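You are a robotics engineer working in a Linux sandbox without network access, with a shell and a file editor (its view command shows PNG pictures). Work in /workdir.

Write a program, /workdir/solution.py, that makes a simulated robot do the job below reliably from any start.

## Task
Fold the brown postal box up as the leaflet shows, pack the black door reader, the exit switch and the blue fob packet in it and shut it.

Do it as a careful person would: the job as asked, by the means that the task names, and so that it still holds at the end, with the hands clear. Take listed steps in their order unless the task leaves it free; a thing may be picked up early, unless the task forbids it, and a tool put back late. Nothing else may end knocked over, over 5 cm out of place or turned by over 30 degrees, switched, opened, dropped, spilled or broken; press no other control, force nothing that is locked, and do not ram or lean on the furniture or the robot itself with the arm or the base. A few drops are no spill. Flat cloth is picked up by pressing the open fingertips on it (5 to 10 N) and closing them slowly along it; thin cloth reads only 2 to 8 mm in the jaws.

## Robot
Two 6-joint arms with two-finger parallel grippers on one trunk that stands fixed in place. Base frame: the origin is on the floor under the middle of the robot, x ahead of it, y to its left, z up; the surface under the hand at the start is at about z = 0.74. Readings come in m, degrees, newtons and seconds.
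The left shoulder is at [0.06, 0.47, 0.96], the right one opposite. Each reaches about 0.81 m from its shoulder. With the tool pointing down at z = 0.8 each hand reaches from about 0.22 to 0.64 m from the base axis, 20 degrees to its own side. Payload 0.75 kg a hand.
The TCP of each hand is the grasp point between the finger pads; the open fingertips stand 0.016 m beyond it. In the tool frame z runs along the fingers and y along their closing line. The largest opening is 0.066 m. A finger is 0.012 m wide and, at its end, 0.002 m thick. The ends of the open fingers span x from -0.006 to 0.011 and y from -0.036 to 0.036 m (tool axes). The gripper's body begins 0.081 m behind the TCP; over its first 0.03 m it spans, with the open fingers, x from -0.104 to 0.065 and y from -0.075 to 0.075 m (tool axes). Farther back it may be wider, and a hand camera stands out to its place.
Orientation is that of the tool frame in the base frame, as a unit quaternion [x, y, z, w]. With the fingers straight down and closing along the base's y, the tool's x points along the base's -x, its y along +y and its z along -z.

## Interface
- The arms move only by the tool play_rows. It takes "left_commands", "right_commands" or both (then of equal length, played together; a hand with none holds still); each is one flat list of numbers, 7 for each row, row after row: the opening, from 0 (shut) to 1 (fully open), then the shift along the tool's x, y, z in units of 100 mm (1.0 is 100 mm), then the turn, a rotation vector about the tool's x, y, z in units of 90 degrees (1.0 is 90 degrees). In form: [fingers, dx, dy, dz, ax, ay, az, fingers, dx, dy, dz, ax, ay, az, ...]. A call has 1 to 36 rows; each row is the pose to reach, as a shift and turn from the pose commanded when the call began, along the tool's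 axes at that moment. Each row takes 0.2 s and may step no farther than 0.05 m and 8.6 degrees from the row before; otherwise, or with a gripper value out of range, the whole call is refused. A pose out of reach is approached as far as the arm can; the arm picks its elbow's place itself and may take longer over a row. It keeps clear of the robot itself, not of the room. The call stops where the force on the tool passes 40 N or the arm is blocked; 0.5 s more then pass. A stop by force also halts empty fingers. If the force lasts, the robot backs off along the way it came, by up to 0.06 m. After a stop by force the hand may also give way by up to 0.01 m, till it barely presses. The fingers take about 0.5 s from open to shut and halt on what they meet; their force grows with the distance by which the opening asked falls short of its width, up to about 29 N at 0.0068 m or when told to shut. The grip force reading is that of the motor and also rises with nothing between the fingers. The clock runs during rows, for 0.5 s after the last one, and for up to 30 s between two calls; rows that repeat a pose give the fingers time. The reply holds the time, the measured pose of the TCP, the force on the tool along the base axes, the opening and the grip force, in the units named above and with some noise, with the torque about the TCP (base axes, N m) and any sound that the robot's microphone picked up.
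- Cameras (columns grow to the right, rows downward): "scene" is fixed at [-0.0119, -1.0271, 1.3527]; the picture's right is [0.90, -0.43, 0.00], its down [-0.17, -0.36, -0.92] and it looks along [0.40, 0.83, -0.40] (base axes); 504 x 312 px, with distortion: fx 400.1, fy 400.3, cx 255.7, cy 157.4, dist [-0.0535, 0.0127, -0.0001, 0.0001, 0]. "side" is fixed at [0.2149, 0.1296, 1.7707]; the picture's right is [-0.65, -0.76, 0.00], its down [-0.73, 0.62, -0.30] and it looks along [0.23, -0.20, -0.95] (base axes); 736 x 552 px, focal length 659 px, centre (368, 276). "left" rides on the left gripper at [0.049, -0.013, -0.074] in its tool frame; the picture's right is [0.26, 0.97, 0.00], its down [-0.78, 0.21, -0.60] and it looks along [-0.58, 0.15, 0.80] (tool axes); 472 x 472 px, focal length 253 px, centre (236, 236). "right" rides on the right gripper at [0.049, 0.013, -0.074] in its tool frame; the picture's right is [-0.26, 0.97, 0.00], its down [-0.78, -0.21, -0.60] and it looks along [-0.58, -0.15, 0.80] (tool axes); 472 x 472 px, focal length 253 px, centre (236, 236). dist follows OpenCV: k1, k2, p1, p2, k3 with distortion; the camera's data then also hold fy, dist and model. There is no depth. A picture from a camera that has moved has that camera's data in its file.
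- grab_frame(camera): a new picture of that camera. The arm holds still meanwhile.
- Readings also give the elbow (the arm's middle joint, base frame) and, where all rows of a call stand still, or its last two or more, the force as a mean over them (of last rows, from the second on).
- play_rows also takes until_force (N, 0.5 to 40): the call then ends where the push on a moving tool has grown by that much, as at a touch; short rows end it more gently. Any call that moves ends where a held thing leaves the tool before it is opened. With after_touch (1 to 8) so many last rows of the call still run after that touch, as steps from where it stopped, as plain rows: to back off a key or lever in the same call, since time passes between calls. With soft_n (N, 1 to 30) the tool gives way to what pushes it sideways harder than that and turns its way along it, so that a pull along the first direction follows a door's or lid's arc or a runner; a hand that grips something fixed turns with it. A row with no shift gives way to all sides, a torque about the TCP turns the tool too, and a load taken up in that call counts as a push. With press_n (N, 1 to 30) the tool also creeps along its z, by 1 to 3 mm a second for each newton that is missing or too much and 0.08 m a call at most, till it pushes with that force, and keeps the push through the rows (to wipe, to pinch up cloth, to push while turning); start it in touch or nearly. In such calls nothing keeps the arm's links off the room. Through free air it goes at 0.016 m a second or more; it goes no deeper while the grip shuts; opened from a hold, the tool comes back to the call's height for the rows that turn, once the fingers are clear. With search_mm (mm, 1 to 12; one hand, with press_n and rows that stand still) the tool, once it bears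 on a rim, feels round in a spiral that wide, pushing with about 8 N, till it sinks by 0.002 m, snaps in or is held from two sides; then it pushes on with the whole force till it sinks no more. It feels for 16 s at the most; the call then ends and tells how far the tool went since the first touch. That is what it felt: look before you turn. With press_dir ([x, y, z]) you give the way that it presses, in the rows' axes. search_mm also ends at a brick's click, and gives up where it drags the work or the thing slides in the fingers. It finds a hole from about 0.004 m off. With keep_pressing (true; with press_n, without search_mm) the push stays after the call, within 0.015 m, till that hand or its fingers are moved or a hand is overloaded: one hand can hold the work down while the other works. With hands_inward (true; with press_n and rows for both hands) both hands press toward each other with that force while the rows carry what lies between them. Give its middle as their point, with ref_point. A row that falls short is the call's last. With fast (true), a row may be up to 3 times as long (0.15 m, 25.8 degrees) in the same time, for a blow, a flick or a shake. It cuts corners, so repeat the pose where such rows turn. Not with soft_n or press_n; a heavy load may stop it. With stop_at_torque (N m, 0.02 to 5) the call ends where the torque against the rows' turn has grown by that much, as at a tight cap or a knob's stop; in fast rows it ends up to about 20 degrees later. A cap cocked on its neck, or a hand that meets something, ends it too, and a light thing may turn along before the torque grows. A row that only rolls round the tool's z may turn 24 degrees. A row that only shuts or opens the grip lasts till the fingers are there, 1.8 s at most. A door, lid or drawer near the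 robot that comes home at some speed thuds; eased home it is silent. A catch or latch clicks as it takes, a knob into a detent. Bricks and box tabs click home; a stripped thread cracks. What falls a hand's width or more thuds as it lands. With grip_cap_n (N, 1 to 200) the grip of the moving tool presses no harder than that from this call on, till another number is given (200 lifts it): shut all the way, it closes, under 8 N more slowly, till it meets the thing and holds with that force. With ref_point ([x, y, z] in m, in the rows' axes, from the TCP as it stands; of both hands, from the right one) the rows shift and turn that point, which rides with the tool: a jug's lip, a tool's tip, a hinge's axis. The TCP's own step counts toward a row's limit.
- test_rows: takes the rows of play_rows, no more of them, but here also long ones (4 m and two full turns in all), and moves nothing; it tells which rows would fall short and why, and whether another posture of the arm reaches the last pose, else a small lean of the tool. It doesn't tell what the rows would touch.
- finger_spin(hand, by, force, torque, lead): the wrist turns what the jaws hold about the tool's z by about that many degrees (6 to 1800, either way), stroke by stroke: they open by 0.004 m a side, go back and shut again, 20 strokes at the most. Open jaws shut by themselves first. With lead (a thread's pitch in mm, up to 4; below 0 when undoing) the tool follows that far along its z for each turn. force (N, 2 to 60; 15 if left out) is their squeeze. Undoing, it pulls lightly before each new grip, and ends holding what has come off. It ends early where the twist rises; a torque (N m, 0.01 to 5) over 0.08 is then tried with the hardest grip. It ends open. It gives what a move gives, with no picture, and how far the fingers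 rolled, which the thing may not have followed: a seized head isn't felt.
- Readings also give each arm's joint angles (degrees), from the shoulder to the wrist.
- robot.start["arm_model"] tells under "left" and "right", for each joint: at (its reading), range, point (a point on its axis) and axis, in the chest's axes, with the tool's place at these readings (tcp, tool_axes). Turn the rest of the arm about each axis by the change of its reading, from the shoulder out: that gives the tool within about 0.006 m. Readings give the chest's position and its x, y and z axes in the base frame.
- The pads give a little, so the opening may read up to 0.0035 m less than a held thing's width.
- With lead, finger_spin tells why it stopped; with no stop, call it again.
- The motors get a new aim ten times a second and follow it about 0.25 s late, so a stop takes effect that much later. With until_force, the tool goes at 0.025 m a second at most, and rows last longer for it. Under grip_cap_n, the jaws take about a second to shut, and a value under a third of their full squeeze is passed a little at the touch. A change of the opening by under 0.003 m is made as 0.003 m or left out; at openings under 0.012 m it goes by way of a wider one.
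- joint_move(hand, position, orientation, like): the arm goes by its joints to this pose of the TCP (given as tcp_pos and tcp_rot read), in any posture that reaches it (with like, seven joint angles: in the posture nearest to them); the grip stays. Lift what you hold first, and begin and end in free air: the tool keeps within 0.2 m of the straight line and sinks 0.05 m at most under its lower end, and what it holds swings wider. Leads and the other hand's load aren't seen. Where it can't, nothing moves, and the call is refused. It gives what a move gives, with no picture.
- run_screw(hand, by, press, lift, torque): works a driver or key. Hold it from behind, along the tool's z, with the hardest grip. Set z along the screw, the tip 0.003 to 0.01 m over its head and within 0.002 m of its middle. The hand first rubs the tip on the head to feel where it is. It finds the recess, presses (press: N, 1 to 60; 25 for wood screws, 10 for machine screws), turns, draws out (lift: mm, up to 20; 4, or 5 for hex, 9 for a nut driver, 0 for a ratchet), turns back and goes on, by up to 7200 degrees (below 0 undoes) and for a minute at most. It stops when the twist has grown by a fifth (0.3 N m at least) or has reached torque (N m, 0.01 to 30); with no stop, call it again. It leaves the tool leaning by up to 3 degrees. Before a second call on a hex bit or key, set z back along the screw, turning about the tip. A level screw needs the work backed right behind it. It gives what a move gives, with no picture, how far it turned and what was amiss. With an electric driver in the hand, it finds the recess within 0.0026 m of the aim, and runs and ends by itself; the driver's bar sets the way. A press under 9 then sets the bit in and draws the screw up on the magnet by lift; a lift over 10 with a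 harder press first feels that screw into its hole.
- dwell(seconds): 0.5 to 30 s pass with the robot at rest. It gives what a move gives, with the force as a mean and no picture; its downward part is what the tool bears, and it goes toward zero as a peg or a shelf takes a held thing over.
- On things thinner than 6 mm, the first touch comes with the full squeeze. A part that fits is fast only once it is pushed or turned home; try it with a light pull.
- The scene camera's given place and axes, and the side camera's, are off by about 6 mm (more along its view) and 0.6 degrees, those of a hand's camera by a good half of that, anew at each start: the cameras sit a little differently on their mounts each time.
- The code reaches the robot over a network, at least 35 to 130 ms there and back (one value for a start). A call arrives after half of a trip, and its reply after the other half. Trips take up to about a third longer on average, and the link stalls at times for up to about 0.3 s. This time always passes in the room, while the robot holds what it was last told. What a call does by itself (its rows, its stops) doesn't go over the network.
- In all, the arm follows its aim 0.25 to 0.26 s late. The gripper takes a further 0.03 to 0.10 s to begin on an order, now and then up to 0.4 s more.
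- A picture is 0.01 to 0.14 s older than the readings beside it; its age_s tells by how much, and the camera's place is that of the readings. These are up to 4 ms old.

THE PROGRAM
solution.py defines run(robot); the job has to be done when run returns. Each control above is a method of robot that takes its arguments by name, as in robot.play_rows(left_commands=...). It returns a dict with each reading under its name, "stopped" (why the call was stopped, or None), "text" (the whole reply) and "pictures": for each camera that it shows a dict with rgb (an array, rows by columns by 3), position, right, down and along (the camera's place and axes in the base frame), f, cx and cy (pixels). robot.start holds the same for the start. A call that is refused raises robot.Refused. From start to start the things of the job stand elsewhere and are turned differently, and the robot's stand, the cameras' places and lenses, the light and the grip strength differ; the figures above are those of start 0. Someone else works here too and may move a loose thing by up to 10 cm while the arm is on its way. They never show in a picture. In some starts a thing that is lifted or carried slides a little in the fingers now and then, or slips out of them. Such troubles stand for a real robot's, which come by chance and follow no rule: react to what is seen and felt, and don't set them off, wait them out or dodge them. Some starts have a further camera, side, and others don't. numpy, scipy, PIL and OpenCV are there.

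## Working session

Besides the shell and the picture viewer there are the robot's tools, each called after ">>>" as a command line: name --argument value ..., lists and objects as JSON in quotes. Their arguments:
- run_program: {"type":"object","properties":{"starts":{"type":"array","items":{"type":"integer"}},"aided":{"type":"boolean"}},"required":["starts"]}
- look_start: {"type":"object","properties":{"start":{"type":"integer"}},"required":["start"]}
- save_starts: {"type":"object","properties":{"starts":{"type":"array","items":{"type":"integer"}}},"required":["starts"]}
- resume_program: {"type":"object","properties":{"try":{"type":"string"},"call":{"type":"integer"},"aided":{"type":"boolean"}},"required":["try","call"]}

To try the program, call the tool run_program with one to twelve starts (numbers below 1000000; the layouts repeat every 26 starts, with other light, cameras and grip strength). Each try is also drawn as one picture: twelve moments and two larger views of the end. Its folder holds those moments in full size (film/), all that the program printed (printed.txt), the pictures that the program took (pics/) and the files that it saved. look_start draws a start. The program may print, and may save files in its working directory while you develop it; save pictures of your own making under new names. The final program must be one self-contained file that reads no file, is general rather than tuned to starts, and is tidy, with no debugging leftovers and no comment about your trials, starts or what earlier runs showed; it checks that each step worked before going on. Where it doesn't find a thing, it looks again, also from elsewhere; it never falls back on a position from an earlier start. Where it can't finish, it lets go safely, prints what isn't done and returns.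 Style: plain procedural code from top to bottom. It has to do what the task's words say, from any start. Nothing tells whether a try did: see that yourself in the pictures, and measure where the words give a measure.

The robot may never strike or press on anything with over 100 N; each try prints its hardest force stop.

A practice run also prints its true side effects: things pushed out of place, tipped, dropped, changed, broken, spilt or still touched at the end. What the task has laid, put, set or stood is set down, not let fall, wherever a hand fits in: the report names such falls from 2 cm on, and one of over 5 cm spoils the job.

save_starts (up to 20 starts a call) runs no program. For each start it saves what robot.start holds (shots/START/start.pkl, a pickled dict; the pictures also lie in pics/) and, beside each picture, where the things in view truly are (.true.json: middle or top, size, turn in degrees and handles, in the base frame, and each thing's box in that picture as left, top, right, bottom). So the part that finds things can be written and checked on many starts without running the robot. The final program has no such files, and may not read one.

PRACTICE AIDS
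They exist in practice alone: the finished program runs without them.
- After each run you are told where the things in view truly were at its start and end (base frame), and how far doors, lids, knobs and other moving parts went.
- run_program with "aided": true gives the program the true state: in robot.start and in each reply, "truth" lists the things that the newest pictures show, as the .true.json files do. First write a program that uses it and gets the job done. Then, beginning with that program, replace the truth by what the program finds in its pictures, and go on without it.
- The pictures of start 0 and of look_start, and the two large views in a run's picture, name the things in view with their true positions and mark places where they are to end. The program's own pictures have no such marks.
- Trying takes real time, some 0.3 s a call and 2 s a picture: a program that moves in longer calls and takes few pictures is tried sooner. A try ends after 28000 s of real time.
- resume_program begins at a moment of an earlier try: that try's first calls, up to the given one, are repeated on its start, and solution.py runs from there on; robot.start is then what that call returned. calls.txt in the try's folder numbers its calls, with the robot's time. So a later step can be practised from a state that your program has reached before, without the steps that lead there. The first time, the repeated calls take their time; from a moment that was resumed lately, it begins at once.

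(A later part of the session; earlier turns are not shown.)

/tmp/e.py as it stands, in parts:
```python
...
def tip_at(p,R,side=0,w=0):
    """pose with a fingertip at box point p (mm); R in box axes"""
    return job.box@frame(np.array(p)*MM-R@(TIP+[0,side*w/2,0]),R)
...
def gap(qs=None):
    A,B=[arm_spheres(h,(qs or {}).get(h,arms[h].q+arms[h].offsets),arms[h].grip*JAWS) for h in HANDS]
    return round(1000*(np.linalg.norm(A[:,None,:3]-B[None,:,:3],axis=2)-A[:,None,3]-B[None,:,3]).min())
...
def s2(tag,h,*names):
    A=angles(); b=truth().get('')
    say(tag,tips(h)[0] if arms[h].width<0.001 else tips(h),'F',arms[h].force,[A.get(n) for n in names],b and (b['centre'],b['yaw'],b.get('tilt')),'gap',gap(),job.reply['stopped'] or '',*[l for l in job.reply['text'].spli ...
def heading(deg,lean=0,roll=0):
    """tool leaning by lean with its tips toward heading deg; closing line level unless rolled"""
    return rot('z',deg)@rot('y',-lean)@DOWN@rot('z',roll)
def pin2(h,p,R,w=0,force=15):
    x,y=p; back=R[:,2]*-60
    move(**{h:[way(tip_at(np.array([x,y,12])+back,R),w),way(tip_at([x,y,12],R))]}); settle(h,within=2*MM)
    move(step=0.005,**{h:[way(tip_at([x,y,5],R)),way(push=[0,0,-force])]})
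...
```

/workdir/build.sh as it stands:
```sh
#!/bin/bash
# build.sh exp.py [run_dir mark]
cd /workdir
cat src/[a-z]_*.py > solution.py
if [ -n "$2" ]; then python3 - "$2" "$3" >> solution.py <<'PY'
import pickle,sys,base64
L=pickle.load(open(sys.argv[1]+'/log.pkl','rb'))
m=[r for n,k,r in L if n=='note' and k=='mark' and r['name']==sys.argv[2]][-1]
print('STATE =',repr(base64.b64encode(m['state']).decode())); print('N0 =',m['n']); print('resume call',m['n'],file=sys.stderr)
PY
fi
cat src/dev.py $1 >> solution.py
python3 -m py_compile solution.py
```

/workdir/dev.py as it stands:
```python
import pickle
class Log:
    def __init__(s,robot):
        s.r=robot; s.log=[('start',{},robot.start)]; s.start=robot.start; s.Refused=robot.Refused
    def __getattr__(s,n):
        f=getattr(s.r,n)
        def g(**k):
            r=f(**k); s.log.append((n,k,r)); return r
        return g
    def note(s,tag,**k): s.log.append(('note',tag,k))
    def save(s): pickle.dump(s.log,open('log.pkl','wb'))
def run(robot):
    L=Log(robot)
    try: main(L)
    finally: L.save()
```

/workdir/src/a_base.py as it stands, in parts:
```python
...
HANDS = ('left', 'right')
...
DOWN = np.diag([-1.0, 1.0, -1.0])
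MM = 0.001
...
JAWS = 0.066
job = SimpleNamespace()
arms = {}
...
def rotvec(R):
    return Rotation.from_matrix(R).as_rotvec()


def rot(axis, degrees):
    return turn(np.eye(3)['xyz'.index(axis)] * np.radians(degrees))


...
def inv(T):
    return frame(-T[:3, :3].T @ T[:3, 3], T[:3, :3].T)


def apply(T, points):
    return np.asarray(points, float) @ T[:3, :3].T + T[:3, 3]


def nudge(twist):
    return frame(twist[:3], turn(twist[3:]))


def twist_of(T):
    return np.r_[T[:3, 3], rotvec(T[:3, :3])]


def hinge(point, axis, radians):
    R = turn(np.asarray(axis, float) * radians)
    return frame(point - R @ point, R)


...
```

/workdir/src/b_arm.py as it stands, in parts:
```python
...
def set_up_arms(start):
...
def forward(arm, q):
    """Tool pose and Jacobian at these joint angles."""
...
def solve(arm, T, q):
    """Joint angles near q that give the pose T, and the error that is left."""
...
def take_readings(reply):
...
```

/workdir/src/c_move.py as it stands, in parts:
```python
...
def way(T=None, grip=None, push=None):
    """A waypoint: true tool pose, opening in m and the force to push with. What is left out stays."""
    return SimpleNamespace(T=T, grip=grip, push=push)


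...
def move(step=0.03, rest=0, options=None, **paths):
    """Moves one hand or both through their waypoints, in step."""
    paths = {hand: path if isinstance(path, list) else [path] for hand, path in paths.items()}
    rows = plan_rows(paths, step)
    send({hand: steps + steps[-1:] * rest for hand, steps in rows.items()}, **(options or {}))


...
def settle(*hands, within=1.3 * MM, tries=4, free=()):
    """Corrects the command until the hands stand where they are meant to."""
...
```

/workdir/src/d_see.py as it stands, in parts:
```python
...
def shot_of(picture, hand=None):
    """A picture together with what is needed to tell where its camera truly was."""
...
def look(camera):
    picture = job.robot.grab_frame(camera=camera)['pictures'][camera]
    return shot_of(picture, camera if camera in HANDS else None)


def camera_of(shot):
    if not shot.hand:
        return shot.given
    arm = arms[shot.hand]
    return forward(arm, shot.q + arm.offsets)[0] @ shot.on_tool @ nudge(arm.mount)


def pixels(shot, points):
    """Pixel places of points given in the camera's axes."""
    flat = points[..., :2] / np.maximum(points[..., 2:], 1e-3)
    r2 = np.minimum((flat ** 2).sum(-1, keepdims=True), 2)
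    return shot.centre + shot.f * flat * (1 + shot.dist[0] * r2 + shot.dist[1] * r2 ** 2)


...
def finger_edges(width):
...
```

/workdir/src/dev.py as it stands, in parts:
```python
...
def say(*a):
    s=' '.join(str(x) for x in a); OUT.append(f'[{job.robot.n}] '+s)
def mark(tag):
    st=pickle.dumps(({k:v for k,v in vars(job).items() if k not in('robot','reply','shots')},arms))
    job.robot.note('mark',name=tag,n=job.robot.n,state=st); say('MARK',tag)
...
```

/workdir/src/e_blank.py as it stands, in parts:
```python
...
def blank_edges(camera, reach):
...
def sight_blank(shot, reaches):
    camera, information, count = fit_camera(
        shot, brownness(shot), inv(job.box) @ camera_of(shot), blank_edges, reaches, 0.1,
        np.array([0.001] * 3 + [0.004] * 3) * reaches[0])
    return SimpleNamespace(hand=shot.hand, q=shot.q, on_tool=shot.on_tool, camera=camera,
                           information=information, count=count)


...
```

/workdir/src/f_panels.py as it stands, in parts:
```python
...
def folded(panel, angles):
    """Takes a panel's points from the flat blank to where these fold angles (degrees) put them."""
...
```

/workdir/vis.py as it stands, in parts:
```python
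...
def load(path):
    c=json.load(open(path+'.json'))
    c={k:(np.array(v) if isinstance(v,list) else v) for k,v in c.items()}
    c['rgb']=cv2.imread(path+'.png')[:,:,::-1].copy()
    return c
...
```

```bash
cd /workdir; cat > an7.py <<'E'
import pickle,sys,glob
from scipy.optimize import least_squares
exec(''.join(open(f).read() for f in sorted(glob.glob('src/[a-z]_*.py'))))
np.set_printoptions(precision=2,suppress=True,linewidth=190)
L=pickle.load(open('runs/007_start22/log.pkl','rb'))
m=[r for n,k,r in L if n=='note' and k=='mark'][-1]
D={h:[] for h in HANDS}
def eat(L):
    for n,k,r in L:
        if n=='note' and k=='mark': return
        if n!='play_rows': continue
        take_readings(r)
        if r['stopped']: return
        for h in HANDS:
            arm=arms[h]
            if h+'_commands' in k:
                c=np.array(k[h+'_commands'][-6:]); arm.sent=arm.sent@nudge(np.r_[c[:3]/10,c[3:]*np.pi/2])
                D[h].append((arm.sent,arm.read,forward(arm,arm.q)[1],np.r_[arm.force,r[h+'_moment']]))
set_up_arms(L[0][2]); eat(L)
for run in ('008','010','011'):
    j,a=pickle.loads(m['state']); arms.update(a)
    eat(pickle.load(open(glob.glob(f'runs/{run}*')[0]+'/log.pkl','rb')))
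def res(v,show=False):
    out=[]
    for i,h in enumerate(HANDS):
        E=hinge(np.array([0.35,0,1]),v[9+6*i:12+6*i],1); E[:3,3]+=v[6+6*i:9+6*i]
        for sent,read,J,w in D[h]:
            S=E@sent; e=np.r_[S[:3,3]-read[:3,3],rotvec(S[:3,:3]@read[:3,:3].T)]
            dq=np.linalg.solve(J,e); tau=-J.T@w
            out.append((dq*np.exp(v[:6])-tau))
    out=np.array(out)
    if show: print(out.std(0),np.median(np.abs(out),0)*1.48); return out
    return (out/[0.2,0.25,0.2,0.1,0.1,0.03]).ravel()
v=least_squares(res,np.r_[np.log([60,200,200,50,80,10]),np.zeros(12)],loss='soft_l1').x
print(np.exp(v[:6]),v[6:]*1000); o=res(v,True); print(len(o)); print(o[::6])
E
python3 an7.py
```

```text
[ 60.51  38.49 100.6   10.36  64.68   1.4 ] [ -0.64  -0.73   6.41 -19.78  -2.88  -0.72   2.64   1.1   -5.84 -13.81   1.54  -3.8 ]
[0.39 1.64 0.73 0.42 0.55 0.07] [0.36 0.56 0.58 0.24 0.62 0.04]
131
[[-0.02 -0.5   0.23  0.19 -1.16  0.04]
 [-0.3   0.2  -1.14 -0.04  0.42 -0.04]
 [ 0.77 -0.65  0.15 -0.22  0.94  0.08]
 [ 0.25 -1.34  0.66 -1.01  1.17  0.14]
 [-0.19 -0.17 -0.04  0.04 -0.45  0.02]
 [ 0.39 -0.02 -0.34 -0.16  0.27 -0.05]
 [-0.82 -0.24  0.04  0.17 -0.88  0.05]
 [-0.21 -0.33 -0.57  0.16 -0.61 -0.08]
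 [ 0.12 -4.13  0.29 -0.83  0.3   0.23]
 [-0.34 -0.13  0.84  0.23 -0.24 -0.03]
 [-0.44  0.56  0.98 -0.48 -0.36 -0.03]
 [-0.5  -0.06 -0.47  0.19  0.01 -0.  ]
 [ 0.4   0.06  1.4  -0.6   0.08  0.07]
 [-0.61 -0.06 -0.23  0.12 -0.37 -0.02]
 [ 0.14  0.26 -0.2   0.08 -0.38 -0.01]
 [ 0.94  0.61  0.43  0.31  0.47 -0.07]
 [-0.09 -0.04 -0.36  0.36  0.13  0.03]
 [-0.18  0.22  0.13 -0.03  0.41 -0.07]
 [-0.02  1.56  0.24  0.03  1.07  0.02]
 [ 0.19 -0.01 -1.48 -0.18  0.16 -0.01]
 [-0.41 -0.83 -0.72  0.02 -0.45 -0.02]
 [-0.38 -0.16  0.16  0.03 -0.55 -0.02]]
```

```bash
cd /workdir; sed -i 's/^STIFFNESS = .*/STIFFNESS = np.array([62.0, 180.0, 220.0, 60.0, 100.0, 15.0])/' src/c_move.py
cat > e8.py <<'E'
def main(robot):
    h='left'; N=('near side',)
    pin2('right',(30,-45),heading(58,40),0,22); s2('pin','right')
    Y0=10
    R0=heading(-90,0)
    for name,tilt,w,z,off in (('G1',0,0,0.8,3),('G5',20,0,0.8,2),('G2',10,0.025,0.8,0),('G3',30,JAWS,0.8,0),('G3lo',30,JAWS,0,0),('G4',48,JAWS,1.6,0)):
        def P(th,r,z=z):
            F=folded('near side',{'near side':th})
            return tip_at(apply(F,np.array([-91.5-r-off,Y0,z])*MM)/MM,rot('y',-tilt)@R0,-1,w)
        move(left=[way(P(0,53,30),w),way(P(0,53,4))]); settle(h)
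        move(left=way(P(0,52)),step=0.004); settle(h,within=0.8*MM,tries=2); s2(name+' down',h,*N)
        move(left=[way(P(0,48)),way(push=[6,0,0])],step=0.004); s2('in',h,*N)
        for th in (4,8,13):
            move(left=way(P(th,48)),step=0.003); s2(f'up {th}',h,*N)
        move(left=way(P(13,60),push=[0,0,0]),step=0.006)
        move(left=way(P(0,60,30))); s2('off',h,*N)
E
cat cal.py clear.py e8.py > /tmp/e.py; ./build.sh /tmp/e.py runs/007_start22 cal
```

```text
resume call 26
```

>>> resume_program --try "runs/007_start22" --call 26 --aided true

```text
start 22: the program ran to its end; ended at 124 s after 74 calls; force stops 0; side effects: kitbox is still touched; picture: runs/012_start22/film.png
truly, at the start (base frame, m): brown postal box middle [0.45, 0.15, 0.741], turned -180.0 degrees; black door reader middle [0.512, -0.274, 0.757], turned -86.0 degrees; brown postal box inside top [0.45, 0.148, 0.743], turned -180.0 degrees; exit switch middle [0.427, -0.279, 0.757], turned -86.0 degrees; blue fob packet middle [0.344, -0.284, 0.756], turned -86.0 degrees; brown postal box lid flap middle [0.45, -0.153, 0.741], turned to 0.0 degrees (shut 90.0, open 0.0); order board middle [0.422, -0.279, 0.744], turned -86.0 degrees; brown postal box right back ear middle [0.335, 0.044, 0.741], turned to 0.0 degrees (shut 90.0, open 0.0); brown postal box right side middle [0.334, 0.15, 0.741], turned to 0.0 degrees (shut 90.0, open 0.0); brown postal box back wall middle [0.45, 0.044, 0.741], turned to -0.0 degrees (shut 90.0, open 0.0); brown postal box lid middle [0.45, -0.057, 0.741], turned to 0.0 degrees (shut 90.0, open 0.0); brown postal box right lid wing middle [0.345, -0.06, 0.741], turned to 0.0 degrees (shut 90.0, open 0.0); brown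 postal box right front ear middle [0.334, 0.257, 0.741], turned to -0.0 degrees (shut 90.0, open 0.0); brown postal box left lid wing middle [0.555, -0.06, 0.741], turned to 0.0 degrees (shut 90.0, open 0.0); brown postal box front wall middle [0.45, 0.255, 0.741], turned to -0.0 degrees (shut 90.0, open 0.0); brown postal box left back ear middle [0.565, 0.044, 0.741], turned to 0.0 degrees (shut 90.0, open 0.0)
truly, at the end (base frame, m): brown postal box middle [0.451, 0.151, 0.741], turned 180.0 degrees; black door reader middle [0.512, -0.274, 0.757], turned -86.0 degrees; brown postal box inside top [0.451, 0.149, 0.743], turned 180.0 degrees; exit switch middle [0.427, -0.279, 0.757], turned -86.0 degrees; blue fob packet middle [0.344, -0.284, 0.756], turned -86.0 degrees; brown postal box back wall middle [0.451, 0.045, 0.742], turned to 0.0 degrees (shut 90.0, open 0.0); brown postal box right side middle [0.336, 0.151, 0.742], turned to 0.1 degrees (shut 90.0, open 0.0); brown postal box left back ear middle [0.566, 0.045, 0.742], turned to 0.0 degrees (shut 90.0, open 0.0); brown postal box left side middle [0.567, 0.15, 0.742], turned to 0.0 degrees (shut 90.0, open 0.0); brown postal box right front ear middle [0.336, 0.259, 0.742], turned to 0.0 degrees (shut 90.0, open 0.0); brown postal box right back ear middle [0.335, 0.046, 0.742], turned to 0.0 degrees (shut 90.0, open 0.0); brown postal box lid middle [0.45, -0.055, 0.742], turned to -0.0 degrees (shut 90.0, open 0.0); brown postal box front wall middle [0.452, 0.257, 0.742], turned to 0.0 degrees (shut 90.0, open 0.0); brown postal box left lid wing middle [0.556, -0.059, 0.742], turned to 0.0 degrees (shut 90.0, open 0.0); brown postal box left front ear middle [0.567, 0.258, 0.742], turned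 to 0.0 degrees (shut 90.0, open 0.0); brown postal box wall top middle [0.452, 0.284, 0.742], turned to 0.0 degrees (shut 90.0, open 0.0)
truly, parts that move: brown postal box lid flap turns from 90 (shut) to 0 (open) degrees: 0 at the start, 0 to 0 on the way, 0 at the end; brown postal box right back ear turns from 90 (shut) to 0 (open) degrees: 0 at the start, 0 to 0 on the way, 0 at the end; brown postal box right side turns from 90 (shut) to 0 (open) degrees: 0 at the start, 0 to 2.3 on the way, 0.1 at the end; brown postal box back wall turns from 90 (shut) to 0 (open) degrees: -0 at the start, -0 to -0 on the way, 0 at the end; brown postal box lid turns from 90 (shut) to 0 (open) degrees: 0 at the start, 0 to 0 on the way, -0 at the end; brown postal box right lid wing turns from 90 (shut) to 0 (open) degrees: 0 at the start, 0 to 0 on the way, 0 at the end; brown postal box right front ear turns from 90 (shut) to 0 (open) degrees: -0 at the start, -0 to -0 on the way, 0 at the end; brown postal box left lid wing turns from 90 (shut) to 0 (open) degrees: 0 at the start, 0 to 0 on the way, 0 at the end
```

```bash
cd /workdir; cat $(ls -d runs/* | tail -1)/out.txt
```

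```text
[32] pin [29.0, -44.1, 6.7] F [-0.9 -0.7 30.5] [] ([0.451, 0.151, 0.741], -180.0, 0) gap 211 
[37] G1 down [-146.6, 9.9, 0.5] F [ 0.3 -1.9 -1.5] [0.0] ([0.451, 0.151, 0.741], -180.0, 0) gap 47 
[38] in [-139.8, 12.3, 1.4] F [-7.   0.4  0.8] [0.0] ([0.451, 0.151, 0.741], -180.0, 0) gap 42 
[39] up 4 [-127.6, 17.5, 6.2] F [ 0.1  0.6 -1.8] [0.0] ([0.451, 0.151, 0.741], -180.0, 0) gap 33 
[40] up 8 [-127.1, 16.4, 9.4] F [ 0.1  0.4 -0.3] [0.0] ([0.451, 0.151, 0.741], -180.0, 0) gap 34 
[41] up 13 [-127.1, 16.4, 13.6] F [-0.5 -0.9 -2.2] [0.0] ([0.451, 0.151, 0.741], -180.0, 0) gap 36 
[43] off [-153.7, 10.4, 29.0] F [ 1.8 -2.1 -1.1] [0.0] ([0.451, 0.151, 0.741], -180.0, 0) gap 60 
[47] G5 down [-144.6, 9.7, 0.9] F [-0.3 -1.  -1.3] [0.0] ([0.451, 0.151, 0.741], 180.0, 0) gap 73 
[48] in [-139.2, 10.3, 0.5] F [-7.4  1.5  0.5] [0.0] ([0.451, 0.151, 0.741], 180.0, 0) gap 70 
[49] up 4 [-127.7, 16.0, 7.0] F [-0.7  0.6 -1.9] [0.0] ([0.451, 0.151, 0.741], 180.0, 0) gap 69 
[50] up 8 [-127.0, 15.7, 10.7] F [-0.2 -0.7 -1.3] [0.0] ([0.451, 0.151, 0.741], 180.0, 0) gap 69 
[51] up 13 [-127.0, 15.5, 15.3] F [ 0.1  0.2 -1.9] [0.0] ([0.451, 0.151, 0.741], 180.0, 0) gap 70 
[53] off [-153.3, 9.1, 29.1] F [ 1.9 -1.9 -0.7] [0.0] ([0.451, 0.151, 0.741], 180.0, 0) gap 88 
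[60] G2 down [[-143.0, 10.2, 0.8], [-118.3, 10.1, 5.2]] F [ 1.9 -1.8 -1.4] [0.0] ([0.451, 0.151, 0.741], 180.0, 0) gap 51 
[61] in [[-138.1, 11.7, 1.4], [-112.8, 11.9, 5.8]] F [-6.8  1.9  1.1] [0.0] ([0.451, 0.151, 0.741], 180.0, 0) gap 49 
[62] up 4 [[-127.2, 15.6, 6.8], [-102.5, 16.3, 11.3]] F [-0.5  0.  -2.4] [-0.0] ([0.451, 0.151, 0.741], 180.0, 0) gap 41 
[63] up 8 [[-126.2, 15.1, 9.7], [-101.5, 15.9, 14.3]] F [ 0.4 -0.1 -2.7] [0.0] ([0.451, 0.151, 0.741], 180.0, 0) gap 42 
[64] up 13 [[-126.2, 15.0, 13.4], [-101.6, 15.8, 18.0]] F [ 0.1 -0.7 -2.6] [0.0] ([0.451, 0.151, 0.741], 180.0, 0) gap 43 
[66] off [[-151.4, 8.8, 29.4], [-126.7, 9.0, 33.8]] F [ 1.  -1.  -1.5] [0.0] ([0.451, 0.151, 0.741], 180.0, 0) gap 62 
[72] G3 down [[-144.1, 9.3, 0.5], [-87.0, 9.0, 33.6]] F [ 1.2 -1.7 -1.6] [0.0] ([0.451, 0.151, 0.741], 180.0, 0) gap 53 
[73] in [[-138.1, 11.6, 1.4], [-80.9, 12.2, 34.4]] F [-7.7 -0.8  0.4] [0.0] ([0.451, 0.151, 0.741], 180.0, 0) gap 52 
[74] up 4 [[-128.8, 16.9, 6.3], [-72.0, 18.8, 39.8]] F [-0.3  0.  -1.4] [-0.0] ([0.451, 0.151, 0.741], 180.0, 0) gap 54 
[75] up 8 [[-128.5, 16.9, 9.5], [-71.7, 18.4, 43.0]] F [-0.4 -0.1 -1.7] [0.0] ([0.451, 0.151, 0.741], 180.0, 0) gap 54 
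[76] up 13 [[-128.1, 16.2, 14.0], [-71.2, 17.6, 47.6]] F [-0.2 -0.2 -1.3] [0.0] ([0.451, 0.151, 0.741], 180.0, 0) gap 54 
[78] off [[-152.4, 9.4, 29.5], [-95.3, 9.4, 62.6]] F [ 0.7 -2.  -2.1] [0.0] ([0.451, 0.151, 0.741], 180.0, 0) gap 62 
[83] G3lo down [[-143.8, 9.0, 0.5], [-87.1, 9.1, 33.4]] F [-0.3 -0.6  4.6] [0.0] ([0.451, 0.151, 0.741], 180.0, 0) gap 53 
[84] in [[-137.7, 10.4, 0.2], [-80.5, 10.4, 33.2]] F [-8.   2.   5.1] [-0.0] ([0.451, 0.151, 0.741], 180.0, 0) gap 50 
[85] up 4 [[-137.7, 10.4, 2.3], [-80.5, 10.6, 35.2]] F [-5.9 -0.7 -2.9] [2.3] ([0.451, 0.151, 0.741], 180.0, 0) gap 51 
[86] up 8 [[-135.1, 11.9, 6.6], [-78.0, 12.5, 39.6]] F [-1.3 -0.5 -2.6] [0.7] ([0.451, 0.151, 0.741], 180.0, 0) gap 51 
[87] up 13 [[-126.5, 16.9, 12.1], [-69.6, 18.4, 45.5]] F [ 0.3 -1.  -2.5] [0.7] ([0.451, 0.151, 0.741], 180.0, 0) gap 53 
[89] off [[-150.7, 9.2, 29.0], [-93.5, 9.2, 62.0]] F [ 1.4 -1.1 -1.9] [0.7] ([0.451, 0.151, 0.741], 180.0, 0) gap 61 
[94] G4 down [[-143.9, 11.1, 2.7], [-99.6, 11.1, 51.6]] F [ 0.3 -0.2 -1.4] [0.7] ([0.451, 0.151, 0.741], 180.0, 0) gap 73 
[95] in [[-137.5, 13.3, 1.7], [-93.0, 13.5, 50.5]] F [-6.   0.4  1.2] [0.7] ([0.451, 0.151, 0.741], 180.0, 0) gap 70 
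[96] up 4 [[-128.8, 17.8, 7.5], [-85.0, 19.3, 56.9]] F [ 0.7 -1.7 -2.2] [0.1] ([0.451, 0.151, 0.741], 180.0, 0) gap 70 
[97] up 8 [[-128.8, 17.5, 9.9], [-85.1, 19.3, 59.4]] F [ 1.  -1.5 -1.6] [0.1] ([0.451, 0.151, 0.741], 180.0, 0) gap 70 
[98] up 13 [[-127.7, 17.4, 15.2], [-84.1, 19.3, 64.8]] F [ 0.1 -1.2 -1.9] [0.1] ([0.451, 0.151, 0.741], 180.0, 0) gap 70 
[100] off [[-152.8, 10.2, 31.2], [-108.7, 10.1, 80.3]] F [ 0.5 -2.2 -2.7] [0.1] ([0.451, 0.151, 0.741], 180.0, 0) gap 76 
```

```bash
cd /workdir; cat > e9.py <<'E'
def main(robot):
    h='left'; N=('front wall','wall top','inner wall')
    pin2('right',(0,-20),heading(60,45),0,16); s2('pin','right')
    def P(y,z,tilt=40): return tip_at([0,y,z],rot('x',-tilt)@DOWN,1,JAWS)
    move(left=[way(P(190,40),JAWS),way(P(190,4))]); settle(h)
    move(left=way(P(189,0.8)),step=0.004); settle(h,within=0.8*MM,tries=2); s2('down',h,*N)
    move(left=[way(P(183,0.5)),way(push=[0,-5,0])],step=0.004); s2('in',h,*N)
    for z in (4,8,13,18):
        move(left=way(P(183,z)),step=0.003); s2(f'up {z}',h,*N)
    move(left=[way(P(183,6)),way(P(183,1)),way(P(188,1),push=[0,0,0])],step=0.003); s2('down',h,*N)
    move(left=[way(P(175,1.5))],step=0.003); s2('under',h,*N)
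    move(left=[way(P(165,10))],step=0.003); s2('under',h,*N)
    def A(th,r,tilt,off=1.5):
        t=np.radians(th); return P(81.5+r*np.cos(t)+off*np.sin(t),1.5+r*np.sin(t)-off*np.cos(t),tilt)
    move(left=[way(A(t,80,45)) for t in (15,25,35)],step=0.005); s2('35',h,*N)
    move(left=[way(A(t,80,45)) for t in (25,15,5)],step=0.005); s2('back',h,*N)
    move(left=[way(A(t,80,45)) for t in (15,25,35,45,55)],step=0.005); s2('55',h,*N)
    move(left=[way(A(t,80,45)) for t in (45,35,25,15)],step=0.005); s2('back',h,*N)
    mark('front')
    cur=20
    for th in (60,90,120):
        move(left=[way(A(t,80-(t-cur)/(th-cur)*45 if th==60 else 35,min(45,130-t))) for t in np.linspace(cur,th,8)],step=0.005,rest=3); s2(f'at {th}',h,*N)
        move(left=[way(A(th-8,35,min(45,130-th)))],step=0.005,rest=3); s2(f' -8',h,*N)
        move(left=[way(A(th-25,35,min(45,140-th)))],step=0.005,rest=3); s2(f' -25',h,*N)
        move(left=[way(A(th-40,45,45,10))],step=0.005,rest=3); s2(f' off',h,*N)
        job.reply=robot.dwell(seconds=10); s2('dwell',h,*N)
        cur=th-30
E
cat cal.py clear.py e9.py > /tmp/e.py; ./build.sh /tmp/e.py runs/007_start22 cal
```

```text
resume call 26
```

>>> resume_program --try "runs/007_start22" --call 26 --aided true

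```text
start 22: the program ran to its end; ended at 147 s after 40 calls; force stops 0; side effects: kitbox is still touched; picture: runs/013_start22/film.png
truly, at the start (base frame, m): brown postal box middle [0.45, 0.15, 0.741], turned -180.0 degrees; black door reader middle [0.512, -0.274, 0.757], turned -86.0 degrees; brown postal box inside top [0.45, 0.148, 0.743], turned -180.0 degrees; exit switch middle [0.427, -0.279, 0.757], turned -86.0 degrees; blue fob packet middle [0.344, -0.284, 0.756], turned -86.0 degrees; brown postal box lid flap middle [0.45, -0.153, 0.741], turned to 0.0 degrees (shut 90.0, open 0.0); order board middle [0.422, -0.279, 0.744], turned -86.0 degrees; brown postal box right back ear middle [0.335, 0.044, 0.741], turned to 0.0 degrees (shut 90.0, open 0.0); brown postal box right side middle [0.334, 0.15, 0.741], turned to 0.0 degrees (shut 90.0, open 0.0); brown postal box back wall middle [0.45, 0.044, 0.741], turned to -0.0 degrees (shut 90.0, open 0.0); brown postal box lid middle [0.45, -0.057, 0.741], turned to 0.0 degrees (shut 90.0, open 0.0); brown postal box right lid wing middle [0.345, -0.06, 0.741], turned to 0.0 degrees (shut 90.0, open 0.0); brown postal box right front ear middle [0.334, 0.257, 0.741], turned to -0.0 degrees (shut 90.0, open 0.0); brown postal box left lid wing middle [0.555, -0.06, 0.741], turned to 0.0 degrees (shut 90.0, open 0.0); brown postal box front wall middle [0.45, 0.255, 0.741], turned to -0.0 degrees (shut 90.0, open 0.0); brown postal box left back ear middle [0.565, 0.044, 0.741], turned to 0.0 degrees (shut 90.0, open 0.0)
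truly, at the end (base frame, m): brown postal box middle [0.45, 0.151, 0.741], turned -180.0 degrees; black door reader middle [0.512, -0.274, 0.757], turned -86.0 degrees; brown postal box inside top [0.45, 0.15, 0.743], turned -180.0 degrees; exit switch middle [0.427, -0.279, 0.757], turned -86.0 degrees; blue fob packet middle [0.344, -0.284, 0.756], turned -86.0 degrees; brown postal box front wall middle [0.45, 0.257, 0.742], turned to 0.0 degrees (shut 90.0, open 0.0); brown postal box back wall middle [0.451, 0.045, 0.741], turned to 0.0 degrees (shut 90.0, open 0.0); brown postal box wall top middle [0.45, 0.284, 0.742], turned to -0.0 degrees (shut 90.0, open 0.0); brown postal box inner wall middle [0.45, 0.311, 0.741], turned to 0.0 degrees (shut 90.0, open 0.0); brown postal box right side middle [0.335, 0.151, 0.742], turned to 0.0 degrees (shut 90.0, open 0.0); brown postal box left side middle [0.566, 0.151, 0.741], turned to 0.0 degrees (shut 90.0, open 0.0); brown postal box right back ear middle [0.335, 0.046, 0.742], turned to 0.0 degrees (shut 90.0, open 0.0); brown postal box left front ear middle [0.566, 0.259, 0.742], turned to 0.0 degrees (shut 90.0, open 0.0); brown postal box right front ear middle [0.335, 0.259, 0.742], turned to 0.0 degrees (shut 90.0, open 0.0); brown postal box left back ear middle [0.566, 0.046, 0.742], turned to 0.0 degrees (shut 90.0, open 0.0); brown postal box lid middle [0.451, -0.055, 0.741], turned to -0.0 degrees (shut 90.0, open 0.0)
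truly, parts that move: brown postal box lid flap turns from 90 (shut) to 0 (open) degrees: 0 at the start, 0 to 0 on the way, 0 at the end; brown postal box right back ear turns from 90 (shut) to 0 (open) degrees: 0 at the start, 0 to 0 on the way, 0 at the end; brown postal box right side turns from 90 (shut) to 0 (open) degrees: 0 at the start, 0 to 0 on the way, 0 at the end; brown postal box back wall turns from 90 (shut) to 0 (open) degrees: -0 at the start, -0 to -0 on the way, 0 at the end; brown postal box lid turns from 90 (shut) to 0 (open) degrees: 0 at the start, 0 to 0 on the way, -0 at the end; brown postal box right lid wing turns from 90 (shut) to 0 (open) degrees: 0 at the start, 0 to 0 on the way, 0 at the end; brown postal box right front ear turns from 90 (shut) to 0 (open) degrees: -0 at the start, -0 to -0 on the way, 0 at the end; brown postal box left lid wing turns from 90 (shut) to 0 (open) degrees: 0 at the start, 0 to 0 on the way, 0 at the end
```

```bash
cd /workdir; cat $(ls -d runs/* | tail -1)/out.txt
```

```text
[32] pin [-0.3, -18.7, 7.4] F [-3.7 -7.3 22.4] [] ([0.45, 0.151, 0.741], -180.0, 0) gap 182 
[39] down [[-1.0, 137.4, 43.8], [-1.0, 187.8, 1.5]] F [-3.2 -1.3  1.9] [0.0, -0.0, -0.0] ([0.45, 0.151, 0.741], -180.0, 0) gap 149 
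[40] in [[0.7, 132.9, 44.0], [0.6, 183.4, 1.4]] F [-3.3  6.   1.6] [0.0, -0.0, -0.0] ([0.45, 0.151, 0.741], -180.0, 0) gap 145 
[41] up 4 [[-0.1, 132.9, 44.8], [0.4, 183.4, 2.3]] F [-0.7  5.5 -1.9] [0.7, -0.0, -0.0] ([0.45, 0.151, 0.741], -180.0, 0) gap 145 
[42] up 8 [[-5.5, 119.6, 51.6], [-3.6, 169.8, 8.8]] F [ 1.6 -0.1 -1.6] [0.7, 0.3, 0.1] ([0.45, 0.151, 0.741], -180.0, 0) gap 134 
[43] up 13 [[-5.6, 119.5, 56.8], [-3.7, 169.8, 14.0]] F [ 2.  -0.5 -2.2] [0.7, 0.3, 0.1] ([0.45, 0.151, 0.741], -180.0, 0) gap 135 
[44] up 18 [[-5.8, 119.5, 61.8], [-3.9, 169.7, 19.1]] F [ 4.1 -0.6 -2.4] [0.7, 0.3, 0.1] ([0.45, 0.151, 0.741], -180.0, 0) gap 136 
[45] down [[-2.8, 128.6, 46.5], [-1.9, 177.8, 4.2]] F [-2.5 -3.7  6.3] [0.0, -0.0, 0.0] ([0.45, 0.151, 0.741], -180.0, 0) gap 141 
[46] under [[0.9, 129.6, 45.9], [0.8, 179.3, 3.6]] F [-5.6  4.4 11.5] [-0.0, -0.0, 0.0] ([0.45, 0.151, 0.741], -180.0, 0) gap 142 
[47] under [[1.9, 116.7, 52.3], [2.5, 167.1, 9.7]] F [ 0.4  0.6 -0.9] [0.0, -0.0, 0.0] ([0.45, 0.151, 0.741], -180.0, 0) gap 131 
[48] 35 [[0.5, 102.7, 92.6], [0.9, 149.6, 46.1]] F [ 0.6  0.4 -1.2] [0.0, -0.0, 0.0] ([0.45, 0.151, 0.741], -180.0, 0) gap 120 
[49] back [[0.2, 116.0, 53.7], [0.2, 162.6, 7.0]] F [-1.9  0.5  1.2] [0.0, -0.0, 0.0] ([0.45, 0.151, 0.741], -180.0, 0) gap 131 
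[50] 55 [[-0.6, 85.7, 111.9], [-0.3, 132.5, 65.4]] F [ 0.3  0.5 -1.3] [0.0, -0.0, 0.0] ([0.45, 0.151, 0.741], -180.0, 0) gap 98 
[51] back [[-0.4, 113.6, 67.9], [-0.1, 160.2, 21.2]] F [ 0.4 -0.3  2. ] [0.0, -0.0, 0.0] ([0.45, 0.151, 0.741], -180.0, 0) gap 133 
[51] MARK front
[52] at 60 [[1.1, 56.0, 78.7], [1.7, 102.7, 32.1]] F [-2.   2.   0.9] [0.0, -0.0, 0.0] ([0.45, 0.151, 0.741], -180.0, 0) gap 80 
[53]  -8 [[1.3, 59.4, 76.2], [1.3, 106.1, 29.5]] F [0.7 0.3 1.3] [0.0, -0.0, 0.0] ([0.45, 0.151, 0.741], -180.0, 0) gap 85 
[54]  -25 [[1.0, 66.5, 68.0], [1.1, 113.1, 21.3]] F [ 1.2 -0.9  1.3] [0.0, -0.0, 0.0] ([0.45, 0.151, 0.741], -180.0, 0) gap 89 
[55]  off [[1.2, 82.1, 54.6], [1.4, 128.8, 8.0]] F [0.7 0.  1.2] [0.0, -0.0, 0.0] ([0.45, 0.151, 0.741], -180.0, 0) gap 99 
[56] dwell [[1.2, 82.1, 54.6], [1.4, 128.8, 8.0]] F [0.7 0.  1.2] [0.0, -0.0, 0.0] ([0.45, 0.151, 0.741], -180.0, 0) gap 99 
[57] at 90 [[1.1, 35.8, 78.4], [1.7, 86.5, 36.1]] F [ 0.3 -0.1 -1.3] [0.0, -0.0, 0.0] ([0.45, 0.151, 0.741], -180.0, 0) gap 57 
[58]  -8 [[2.3, 40.8, 78.5], [2.5, 91.6, 36.3]] F [ 2.6 -0.7 -1.2] [0.0, -0.0, 0.0] ([0.45, 0.151, 0.741], -180.0, 0) gap 62 
[59]  -25 [[1.7, 53.9, 79.9], [1.6, 100.8, 33.4]] F [ 0.9 -0.5  0.4] [0.0, -0.0, 0.0] ([0.45, 0.151, 0.741], -180.0, 0) gap 78 
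[60]  off [[0.8, 73.7, 75.9], [0.8, 120.6, 29.4]] F [ 0.1 -0.2  0.7] [0.0, -0.0, 0.0] ([0.45, 0.151, 0.741], -180.0, 0) gap 97 
[61] dwell [[0.8, 73.7, 75.9], [0.8, 120.6, 29.4]] F [ 0.1 -0.2  0.7] [0.0, -0.0, 0.0] ([0.45, 0.151, 0.741], -180.0, 0) gap 97 
[62] at 120 [[5.1, 3.7, 46.7], [5.5, 68.7, 35.2]] F [-3.3  2.   0.7] [0.0, -0.0, 0.0] ([0.45, 0.151, 0.741], -180.0, 0) gap -6 
[63]  -8 [[6.3, 10.4, 47.2], [6.0, 75.4, 36.1]] F [ 2.9 -3.  -1.7] [0.0, -0.0, 0.0] ([0.45, 0.151, 0.741], -180.0, 0) gap 0 
[64]  -25 [[5.5, 22.1, 60.6], [5.3, 84.3, 38.5]] F [ 3.3 -1.5 -1.2] [0.0, -0.0, 0.0] ([0.45, 0.151, 0.741], -180.0, 0) gap 20 
[65]  off [[2.0, 56.1, 91.1], [2.2, 103.0, 44.7]] F [-0.1 -1.4  0.6] [0.0, -0.0, 0.0] ([0.45, 0.151, 0.741], -180.0, 0) gap 76 
[66] dwell [[2.0, 56.1, 91.1], [2.2, 103.0, 44.7]] F [-0.1 -1.4  0.6] [0.0, -0.0, 0.0] ([0.45, 0.151, 0.741], -180.0, 0) gap 76 
```

```bash
cd /workdir
cat > e10.py <<'E'
def main(robot):
    h='left'; N=('near side','near back ear')
    R0=heading(-90,0); Y0=-90
    def P(th,z,x=-116.5):
        F=folded('near side',{'near side':th})
        return tip_at(apply(F,np.array([x,Y0,z])*MM)/MM,rot('y',th)@R0)
    move(left=[way(P(0,50),0.046),way(P(0,7))]); settle(h,within=0.7*MM,tries=5); s2('above',h,*N)
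    look(h)
    move(left=[way(P(0,0)),way(push=[0,0,-2])],step=0.003); s2('down',h,*N)
    move(left=way(grip=0.039),rest=3); s2('pinch',h,*N); say(job.reply['left_grasp_force'])
    move(left=way(P(0,12),push=[0,0,0]),step=0.003); s2('lift',h,*N)
    move(left=way(P(0,0)),step=0.003); s2('down',h,*N)
    move(left=way(grip=0.036),rest=3); s2('pinch',h,*N); say(job.reply['left_grasp_force'])
    for th in (8,16,24,32,40):
        move(left=way(P(th,0)),step=0.003,rest=2); s2(f'up {th}',h,*N); say(job.reply['left_moment'])
    look(h)
    move(left=way(P(22,0)),step=0.003,rest=2); s2(f'back',h,*N); say(job.reply['left_moment'])
    move(left=way(grip=0.046),rest=3); s2('open',h,*N)
    move(left=way(P(22,50)),step=0.01); s2('off',h,*N)
    mark('side')
E
cat cal.py clear.py e10.py > /tmp/e.py; ./build.sh /tmp/e.py runs/007_start22 cal
```

```text
resume call 26
```

>>> resume_program --try "runs/007_start22" --call 26 --aided true

```text
start 22: the program ran to its end; ended at 76 s after 21 calls; force stops 0; side effects: none; picture: runs/014_start22/film.png
truly, at the start (base frame, m): brown postal box middle [0.45, 0.15, 0.741], turned -180.0 degrees; black door reader middle [0.512, -0.274, 0.757], turned -86.0 degrees; brown postal box inside top [0.45, 0.148, 0.743], turned -180.0 degrees; exit switch middle [0.427, -0.279, 0.757], turned -86.0 degrees; blue fob packet middle [0.344, -0.284, 0.756], turned -86.0 degrees; brown postal box lid flap middle [0.45, -0.153, 0.741], turned to 0.0 degrees (shut 90.0, open 0.0); order board middle [0.422, -0.279, 0.744], turned -86.0 degrees; brown postal box right back ear middle [0.335, 0.044, 0.741], turned to 0.0 degrees (shut 90.0, open 0.0); brown postal box right side middle [0.334, 0.15, 0.741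], turned to 0.0 degrees (shut 90.0, open 0.0); brown postal box back wall middle [0.45, 0.044, 0.741], turned to -0.0 degrees (shut 90.0, open 0.0); brown postal box lid middle [0.45, -0.057, 0.741], turned to 0.0 degrees (shut 90.0, open 0.0); brown postal box right lid wing middle [0.345, -0.06, 0.741], turned to 0.0 degrees (shut 90.0, open 0.0); brown postal box right front ear middle [0.334, 0.257, 0.741], turned to -0.0 degrees (shut 90.0, open 0.0); brown postal box left lid wing middle [0.555, -0.06, 0.741], turned to 0.0 degrees (shut 90.0, open 0.0); brown postal box front wall middle [0.45, 0.255, 0.741], turned to -0.0 degrees (shut 90.0, open 0.0); brown postal box left back ear middle [0.565, 0.044, 0.741], turned to 0.0 degrees (shut 90.0, open 0.0)
truly, at the end (base frame, m): brown postal box middle [0.453, 0.15, 0.742], turned -180.0 degrees; black door reader middle [0.512, -0.274, 0.757], turned -86.0 degrees; brown postal box inside top [0.453, 0.148, 0.743], turned -180.0 degrees; exit switch middle [0.427, -0.279, 0.757], turned -86.0 degrees; blue fob packet middle [0.344, -0.284, 0.756], turned -86.0 degrees; brown postal box right back ear middle [0.338, 0.044, 0.742], turned to -0.0 degrees (shut 90.0, open 0.0); brown postal box back wall middle [0.453, 0.044, 0.742], turned to -0.0 degrees (shut 90.0, open 0.0); brown postal box right side middle [0.337, 0.149, 0.742], turned to 0.0 degrees (shut 90.0, open 0.0); brown postal box right lid wing middle [0.348, -0.06, 0.742], turned to 0.0 degrees (shut 90.0, open 0.0); brown postal box lid middle [0.454, -0.057, 0.741], turned to 0.0 degrees (shut 90.0, open 0.0); brown postal box right front ear middle [0.337, 0.257, 0.742], turned to 0.0 degrees (shut 90.0, open 0.0); brown postal box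 left back ear middle [0.569, 0.045, 0.742], turned to 0.0 degrees (shut 90.0, open 0.0); brown postal box front wall middle [0.452, 0.255, 0.741], turned to 0.0 degrees (shut 90.0, open 0.0); brown postal box left side middle [0.568, 0.15, 0.742], turned to 0.0 degrees (shut 90.0, open 0.0); order board middle [0.422, -0.279, 0.744], turned -86.0 degrees; brown postal box lid flap middle [0.454, -0.153, 0.741], turned to 0.0 degrees (shut 90.0, open 0.0)
truly, parts that move: brown postal box lid flap turns from 90 (shut) to 0 (open) degrees: 0 at the start, 0 to 0 on the way, 0 at the end; brown postal box right back ear turns from 90 (shut) to 0 (open) degrees: 0 at the start, 0 to 0 on the way, -0 at the end; brown postal box right side turns from 90 (shut) to 0 (open) degrees: 0 at the start, 0 to 0 on the way, 0 at the end; brown postal box back wall turns from 90 (shut) to 0 (open) degrees: -0 at the start, -0 to -0 on the way, -0 at the end; brown postal box lid turns from 90 (shut) to 0 (open) degrees: 0 at the start, 0 to 0 on the way, 0 at the end; brown postal box right lid wing turns from 90 (shut) to 0 (open) degrees: 0 at the start, 0 to 0 on the way, 0 at the end; brown postal box right front ear turns from 90 (shut) to 0 (open) degrees: -0 at the start, -0 to -0 on the way, 0 at the end; brown postal box left lid wing turns from 90 (shut) to 0 (open) degrees: 0 at the start, 0 to 0 on the way, 0 at the end
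```

```bash
cd /workdir; cat $(ls -d runs/* | tail -1)/out.txt; ls $(ls -d runs/* | tail -1)/pics
```

```text
[32] above [[-140.2, -88.8, 7.1], [-93.1, -88.9, 7.2]] F [ 1.2 -1.3 -1.8] [0.0, 0.0] ([0.45, 0.15, 0.741], -180.0, 0) gap 237 
[34] down [[-139.7, -88.6, 2.0], [-92.6, -88.7, 2.2]] F [-0.6  2.6  6.5] [0.0, 0.0] ([0.45, 0.149, 0.741], -180.0, 0) gap 240 
[35] pinch [[-136.8, -88.9, 2.0], [-97.4, -89.0, 2.0]] F [-3.1  4.9  5.9] [-0.0, 0.0] ([0.45, 0.149, 0.742], -180.0, 0) gap 239 
[35] 0.3
[36] lift [[-137.6, -87.8, 9.3], [-98.4, -87.9, 9.2]] F [ 0.4 -1.  -2.2] [0.0, 0.0] ([0.45, 0.149, 0.742], -180.0, 0) gap 237 
[37] down [[-135.1, -91.4, 3.0], [-96.0, -91.5, 3.3]] F [0.4 0.  1.3] [0.0, 0.0] ([0.45, 0.149, 0.742], -180.0, 0) gap 237 
[38] pinch [[-134.4, -90.5, 1.9], [-98.3, -90.5, 2.1]] F [-0.4  2.2  2.1] [-0.0, 0.0] ([0.45, 0.149, 0.742], -180.0, 0) gap 239 
[38] 0.0
[39] up 8 [[-132.6, -90.2, 7.8], [-96.9, -89.8, 2.9]] F [-2.1  3.2  0.6] [-0.0, 0.0] ([0.45, 0.149, 0.741], -180.0, 0) gap 240 
[39] [-0.03, -0.02, 0.04]
[40] up 16 [[-131.4, -90.3, 14.2], [-96.7, -90.1, 4.3]] F [-1.5  2.1  2.2] [-0.0, 0.0] ([0.45, 0.149, 0.741], -180.0, 0) gap 242 
[40] [0.03, -0.01, 0.0]
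[41] up 24 [[-129.6, -91.0, 19.1], [-96.6, -91.0, 4.7]] F [-2.8  3.9  0. ] [-0.0, 0.0] ([0.45, 0.149, 0.741], -180.0, 0) gap 246 
[41] [0.03, -0.04, 0.01]
[42] up 32 [[-127.2, -90.6, 24.4], [-96.5, -90.5, 5.3]] F [-3.6  2.9  0.7] [-0.0, 0.0] ([0.45, 0.149, 0.741], -180.0, 0) gap 253 
[42] [0.02, -0.06, 0.07]
[43] up 40 [[-125.0, -89.5, 29.9], [-97.2, -89.5, 6.9]] F [-4.   4.5  1.8] [-0.0, 0.0] ([0.45, 0.149, 0.741], -180.0, 0) gap 261 
[43] [-0.03, -0.02, -0.03]
[45] back [[-130.7, -91.4, 15.9], [-97.2, -91.3, 2.4]] F [ 3.7 -3.5 -0.6] [0.0, -0.0] ([0.45, 0.149, 0.741], -180.0, 0) gap 245 
[45] [-0.03, 0.04, -0.09]
[46] open [[-135.3, -91.7, 17.8], [-92.4, -91.7, 0.6]] F [ 0.1 -0.1  0.1] [0.0, -0.0] ([0.453, 0.149, 0.742], -180.0, 0) gap 245 
[47] off [[-117.4, -89.4, 61.9], [-74.7, -89.3, 44.5]] F [ 0.4 -0.2 -1.4] [0.0, -0.0] ([0.453, 0.15, 0.742], -180.0, 0) gap 232 
[47] MARK side
034_side.json
034_side.png
042_left.json
042_left.png
056_left.json
056_left.png
```

```bash
cd /workdir; python3 -c "
import cv2,numpy as np
a=cv2.imread('runs/014_start22/pics/042_left.png'); b=cv2.imread('runs/014_start22/pics/056_left.png')
cv2.imwrite('pics/t.png',np.hstack([cv2.resize(a[150:400,110:400],None,fx=3,fy=3,interpolation=cv2.INTER_CUBIC),cv2.resize(a,(750,750))]))"
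```

```text
(no output)
```

View /workdir/pics/t.png

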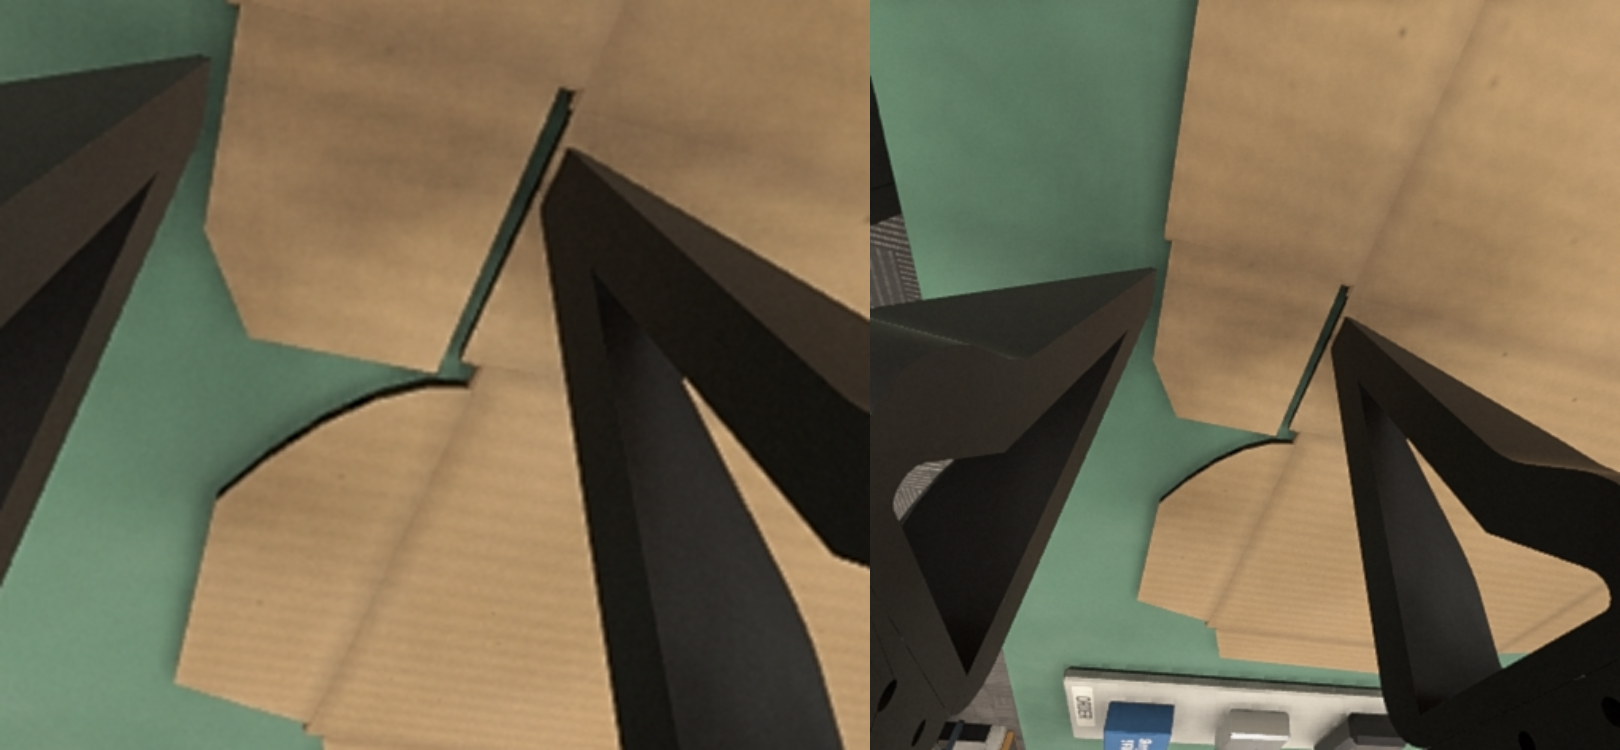

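```bash
cd /workdir; cat > lib.py <<'E'
import pickle,sys,glob
exec(''.join(open(f).read() for f in sorted(glob.glob('/workdir/src/[a-z]_*.py'))))
np.set_printoptions(precision=2,suppress=True,linewidth=190)
def logof(n): return pickle.load(open(glob.glob(f'/workdir/runs/{n:03d}*')[0]+'/log.pkl','rb'))
def state(n,name=None):
    m=[r for k,t,r in logof(n) if k=='note' and t=='mark' and name in(None,r['name'])][-1]
    j,a=pickle.loads(m['state']); vars(job).update(j); arms.update(a)
def shots_of(n):
    out=[]
    for k,a,r in logof(n):
        if k=='note': continue
        if 'left_tcp_pos' in r: take_readings(r)
        if k=='grab_frame':
            c=a['camera']; s=shot_of(r['pictures'][c],c if c in HANDS else None); s.truth=r.get('truth'); s.name=c; out.append(s)
    return out
def canvas(shot,k=3): return cv2.resize(shot.rgb[...,::-1].astype(np.uint8),None,fx=k,fy=k,interpolation=cv2.INTER_CUBIC)
def dots(im,at,k=3,col=(0,0,255),r=1):
    for u,v in at*k:
        if abs(u)<1e4 and abs(v)<1e4: cv2.circle(im,(int(u),int(v)),r,col,-1)
E
python3 - <<'E'
exec(open('lib.py').read())
state(7); s=shots_of(14)[0]; im=canvas(s,4)
cam=inv(job.box)@camera_of(s)
dots(im,pixels(s,apply(inv(cam),blank_edges(cam,3)[0])),4)
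g=sight_blank(s,(8,4,3)); dots(im,pixels(s,apply(inv(g.camera),blank_edges(cam,3)[0])),4,(255,0,0))
print(s.width,twist_of(inv(cam)@g.camera)*1000,g.count)
ct=s.on_tool@nudge(arms['left'].mount)
dots(im,pixels(s,apply(inv(ct),finger_edges(s.width)[0])),4,(0,255,255))
for c in (cam,g.camera): print(apply(c@inv(ct),[[.003,k*s.width/2,.0168] for k in(-1,1)])*1000)
cv2.imwrite('pics/t.png',im[560:1200,480:1400])
E
```

```text
0.0471 [ 0.53  1.47 -1.18  2.8  -0.95  2.53] 91
[[-140.18  -88.79    7.06]
 [ -93.08  -88.86    7.16]]
[[-139.66  -88.83    8.75]
 [ -92.56  -89.03    8.85]]
```

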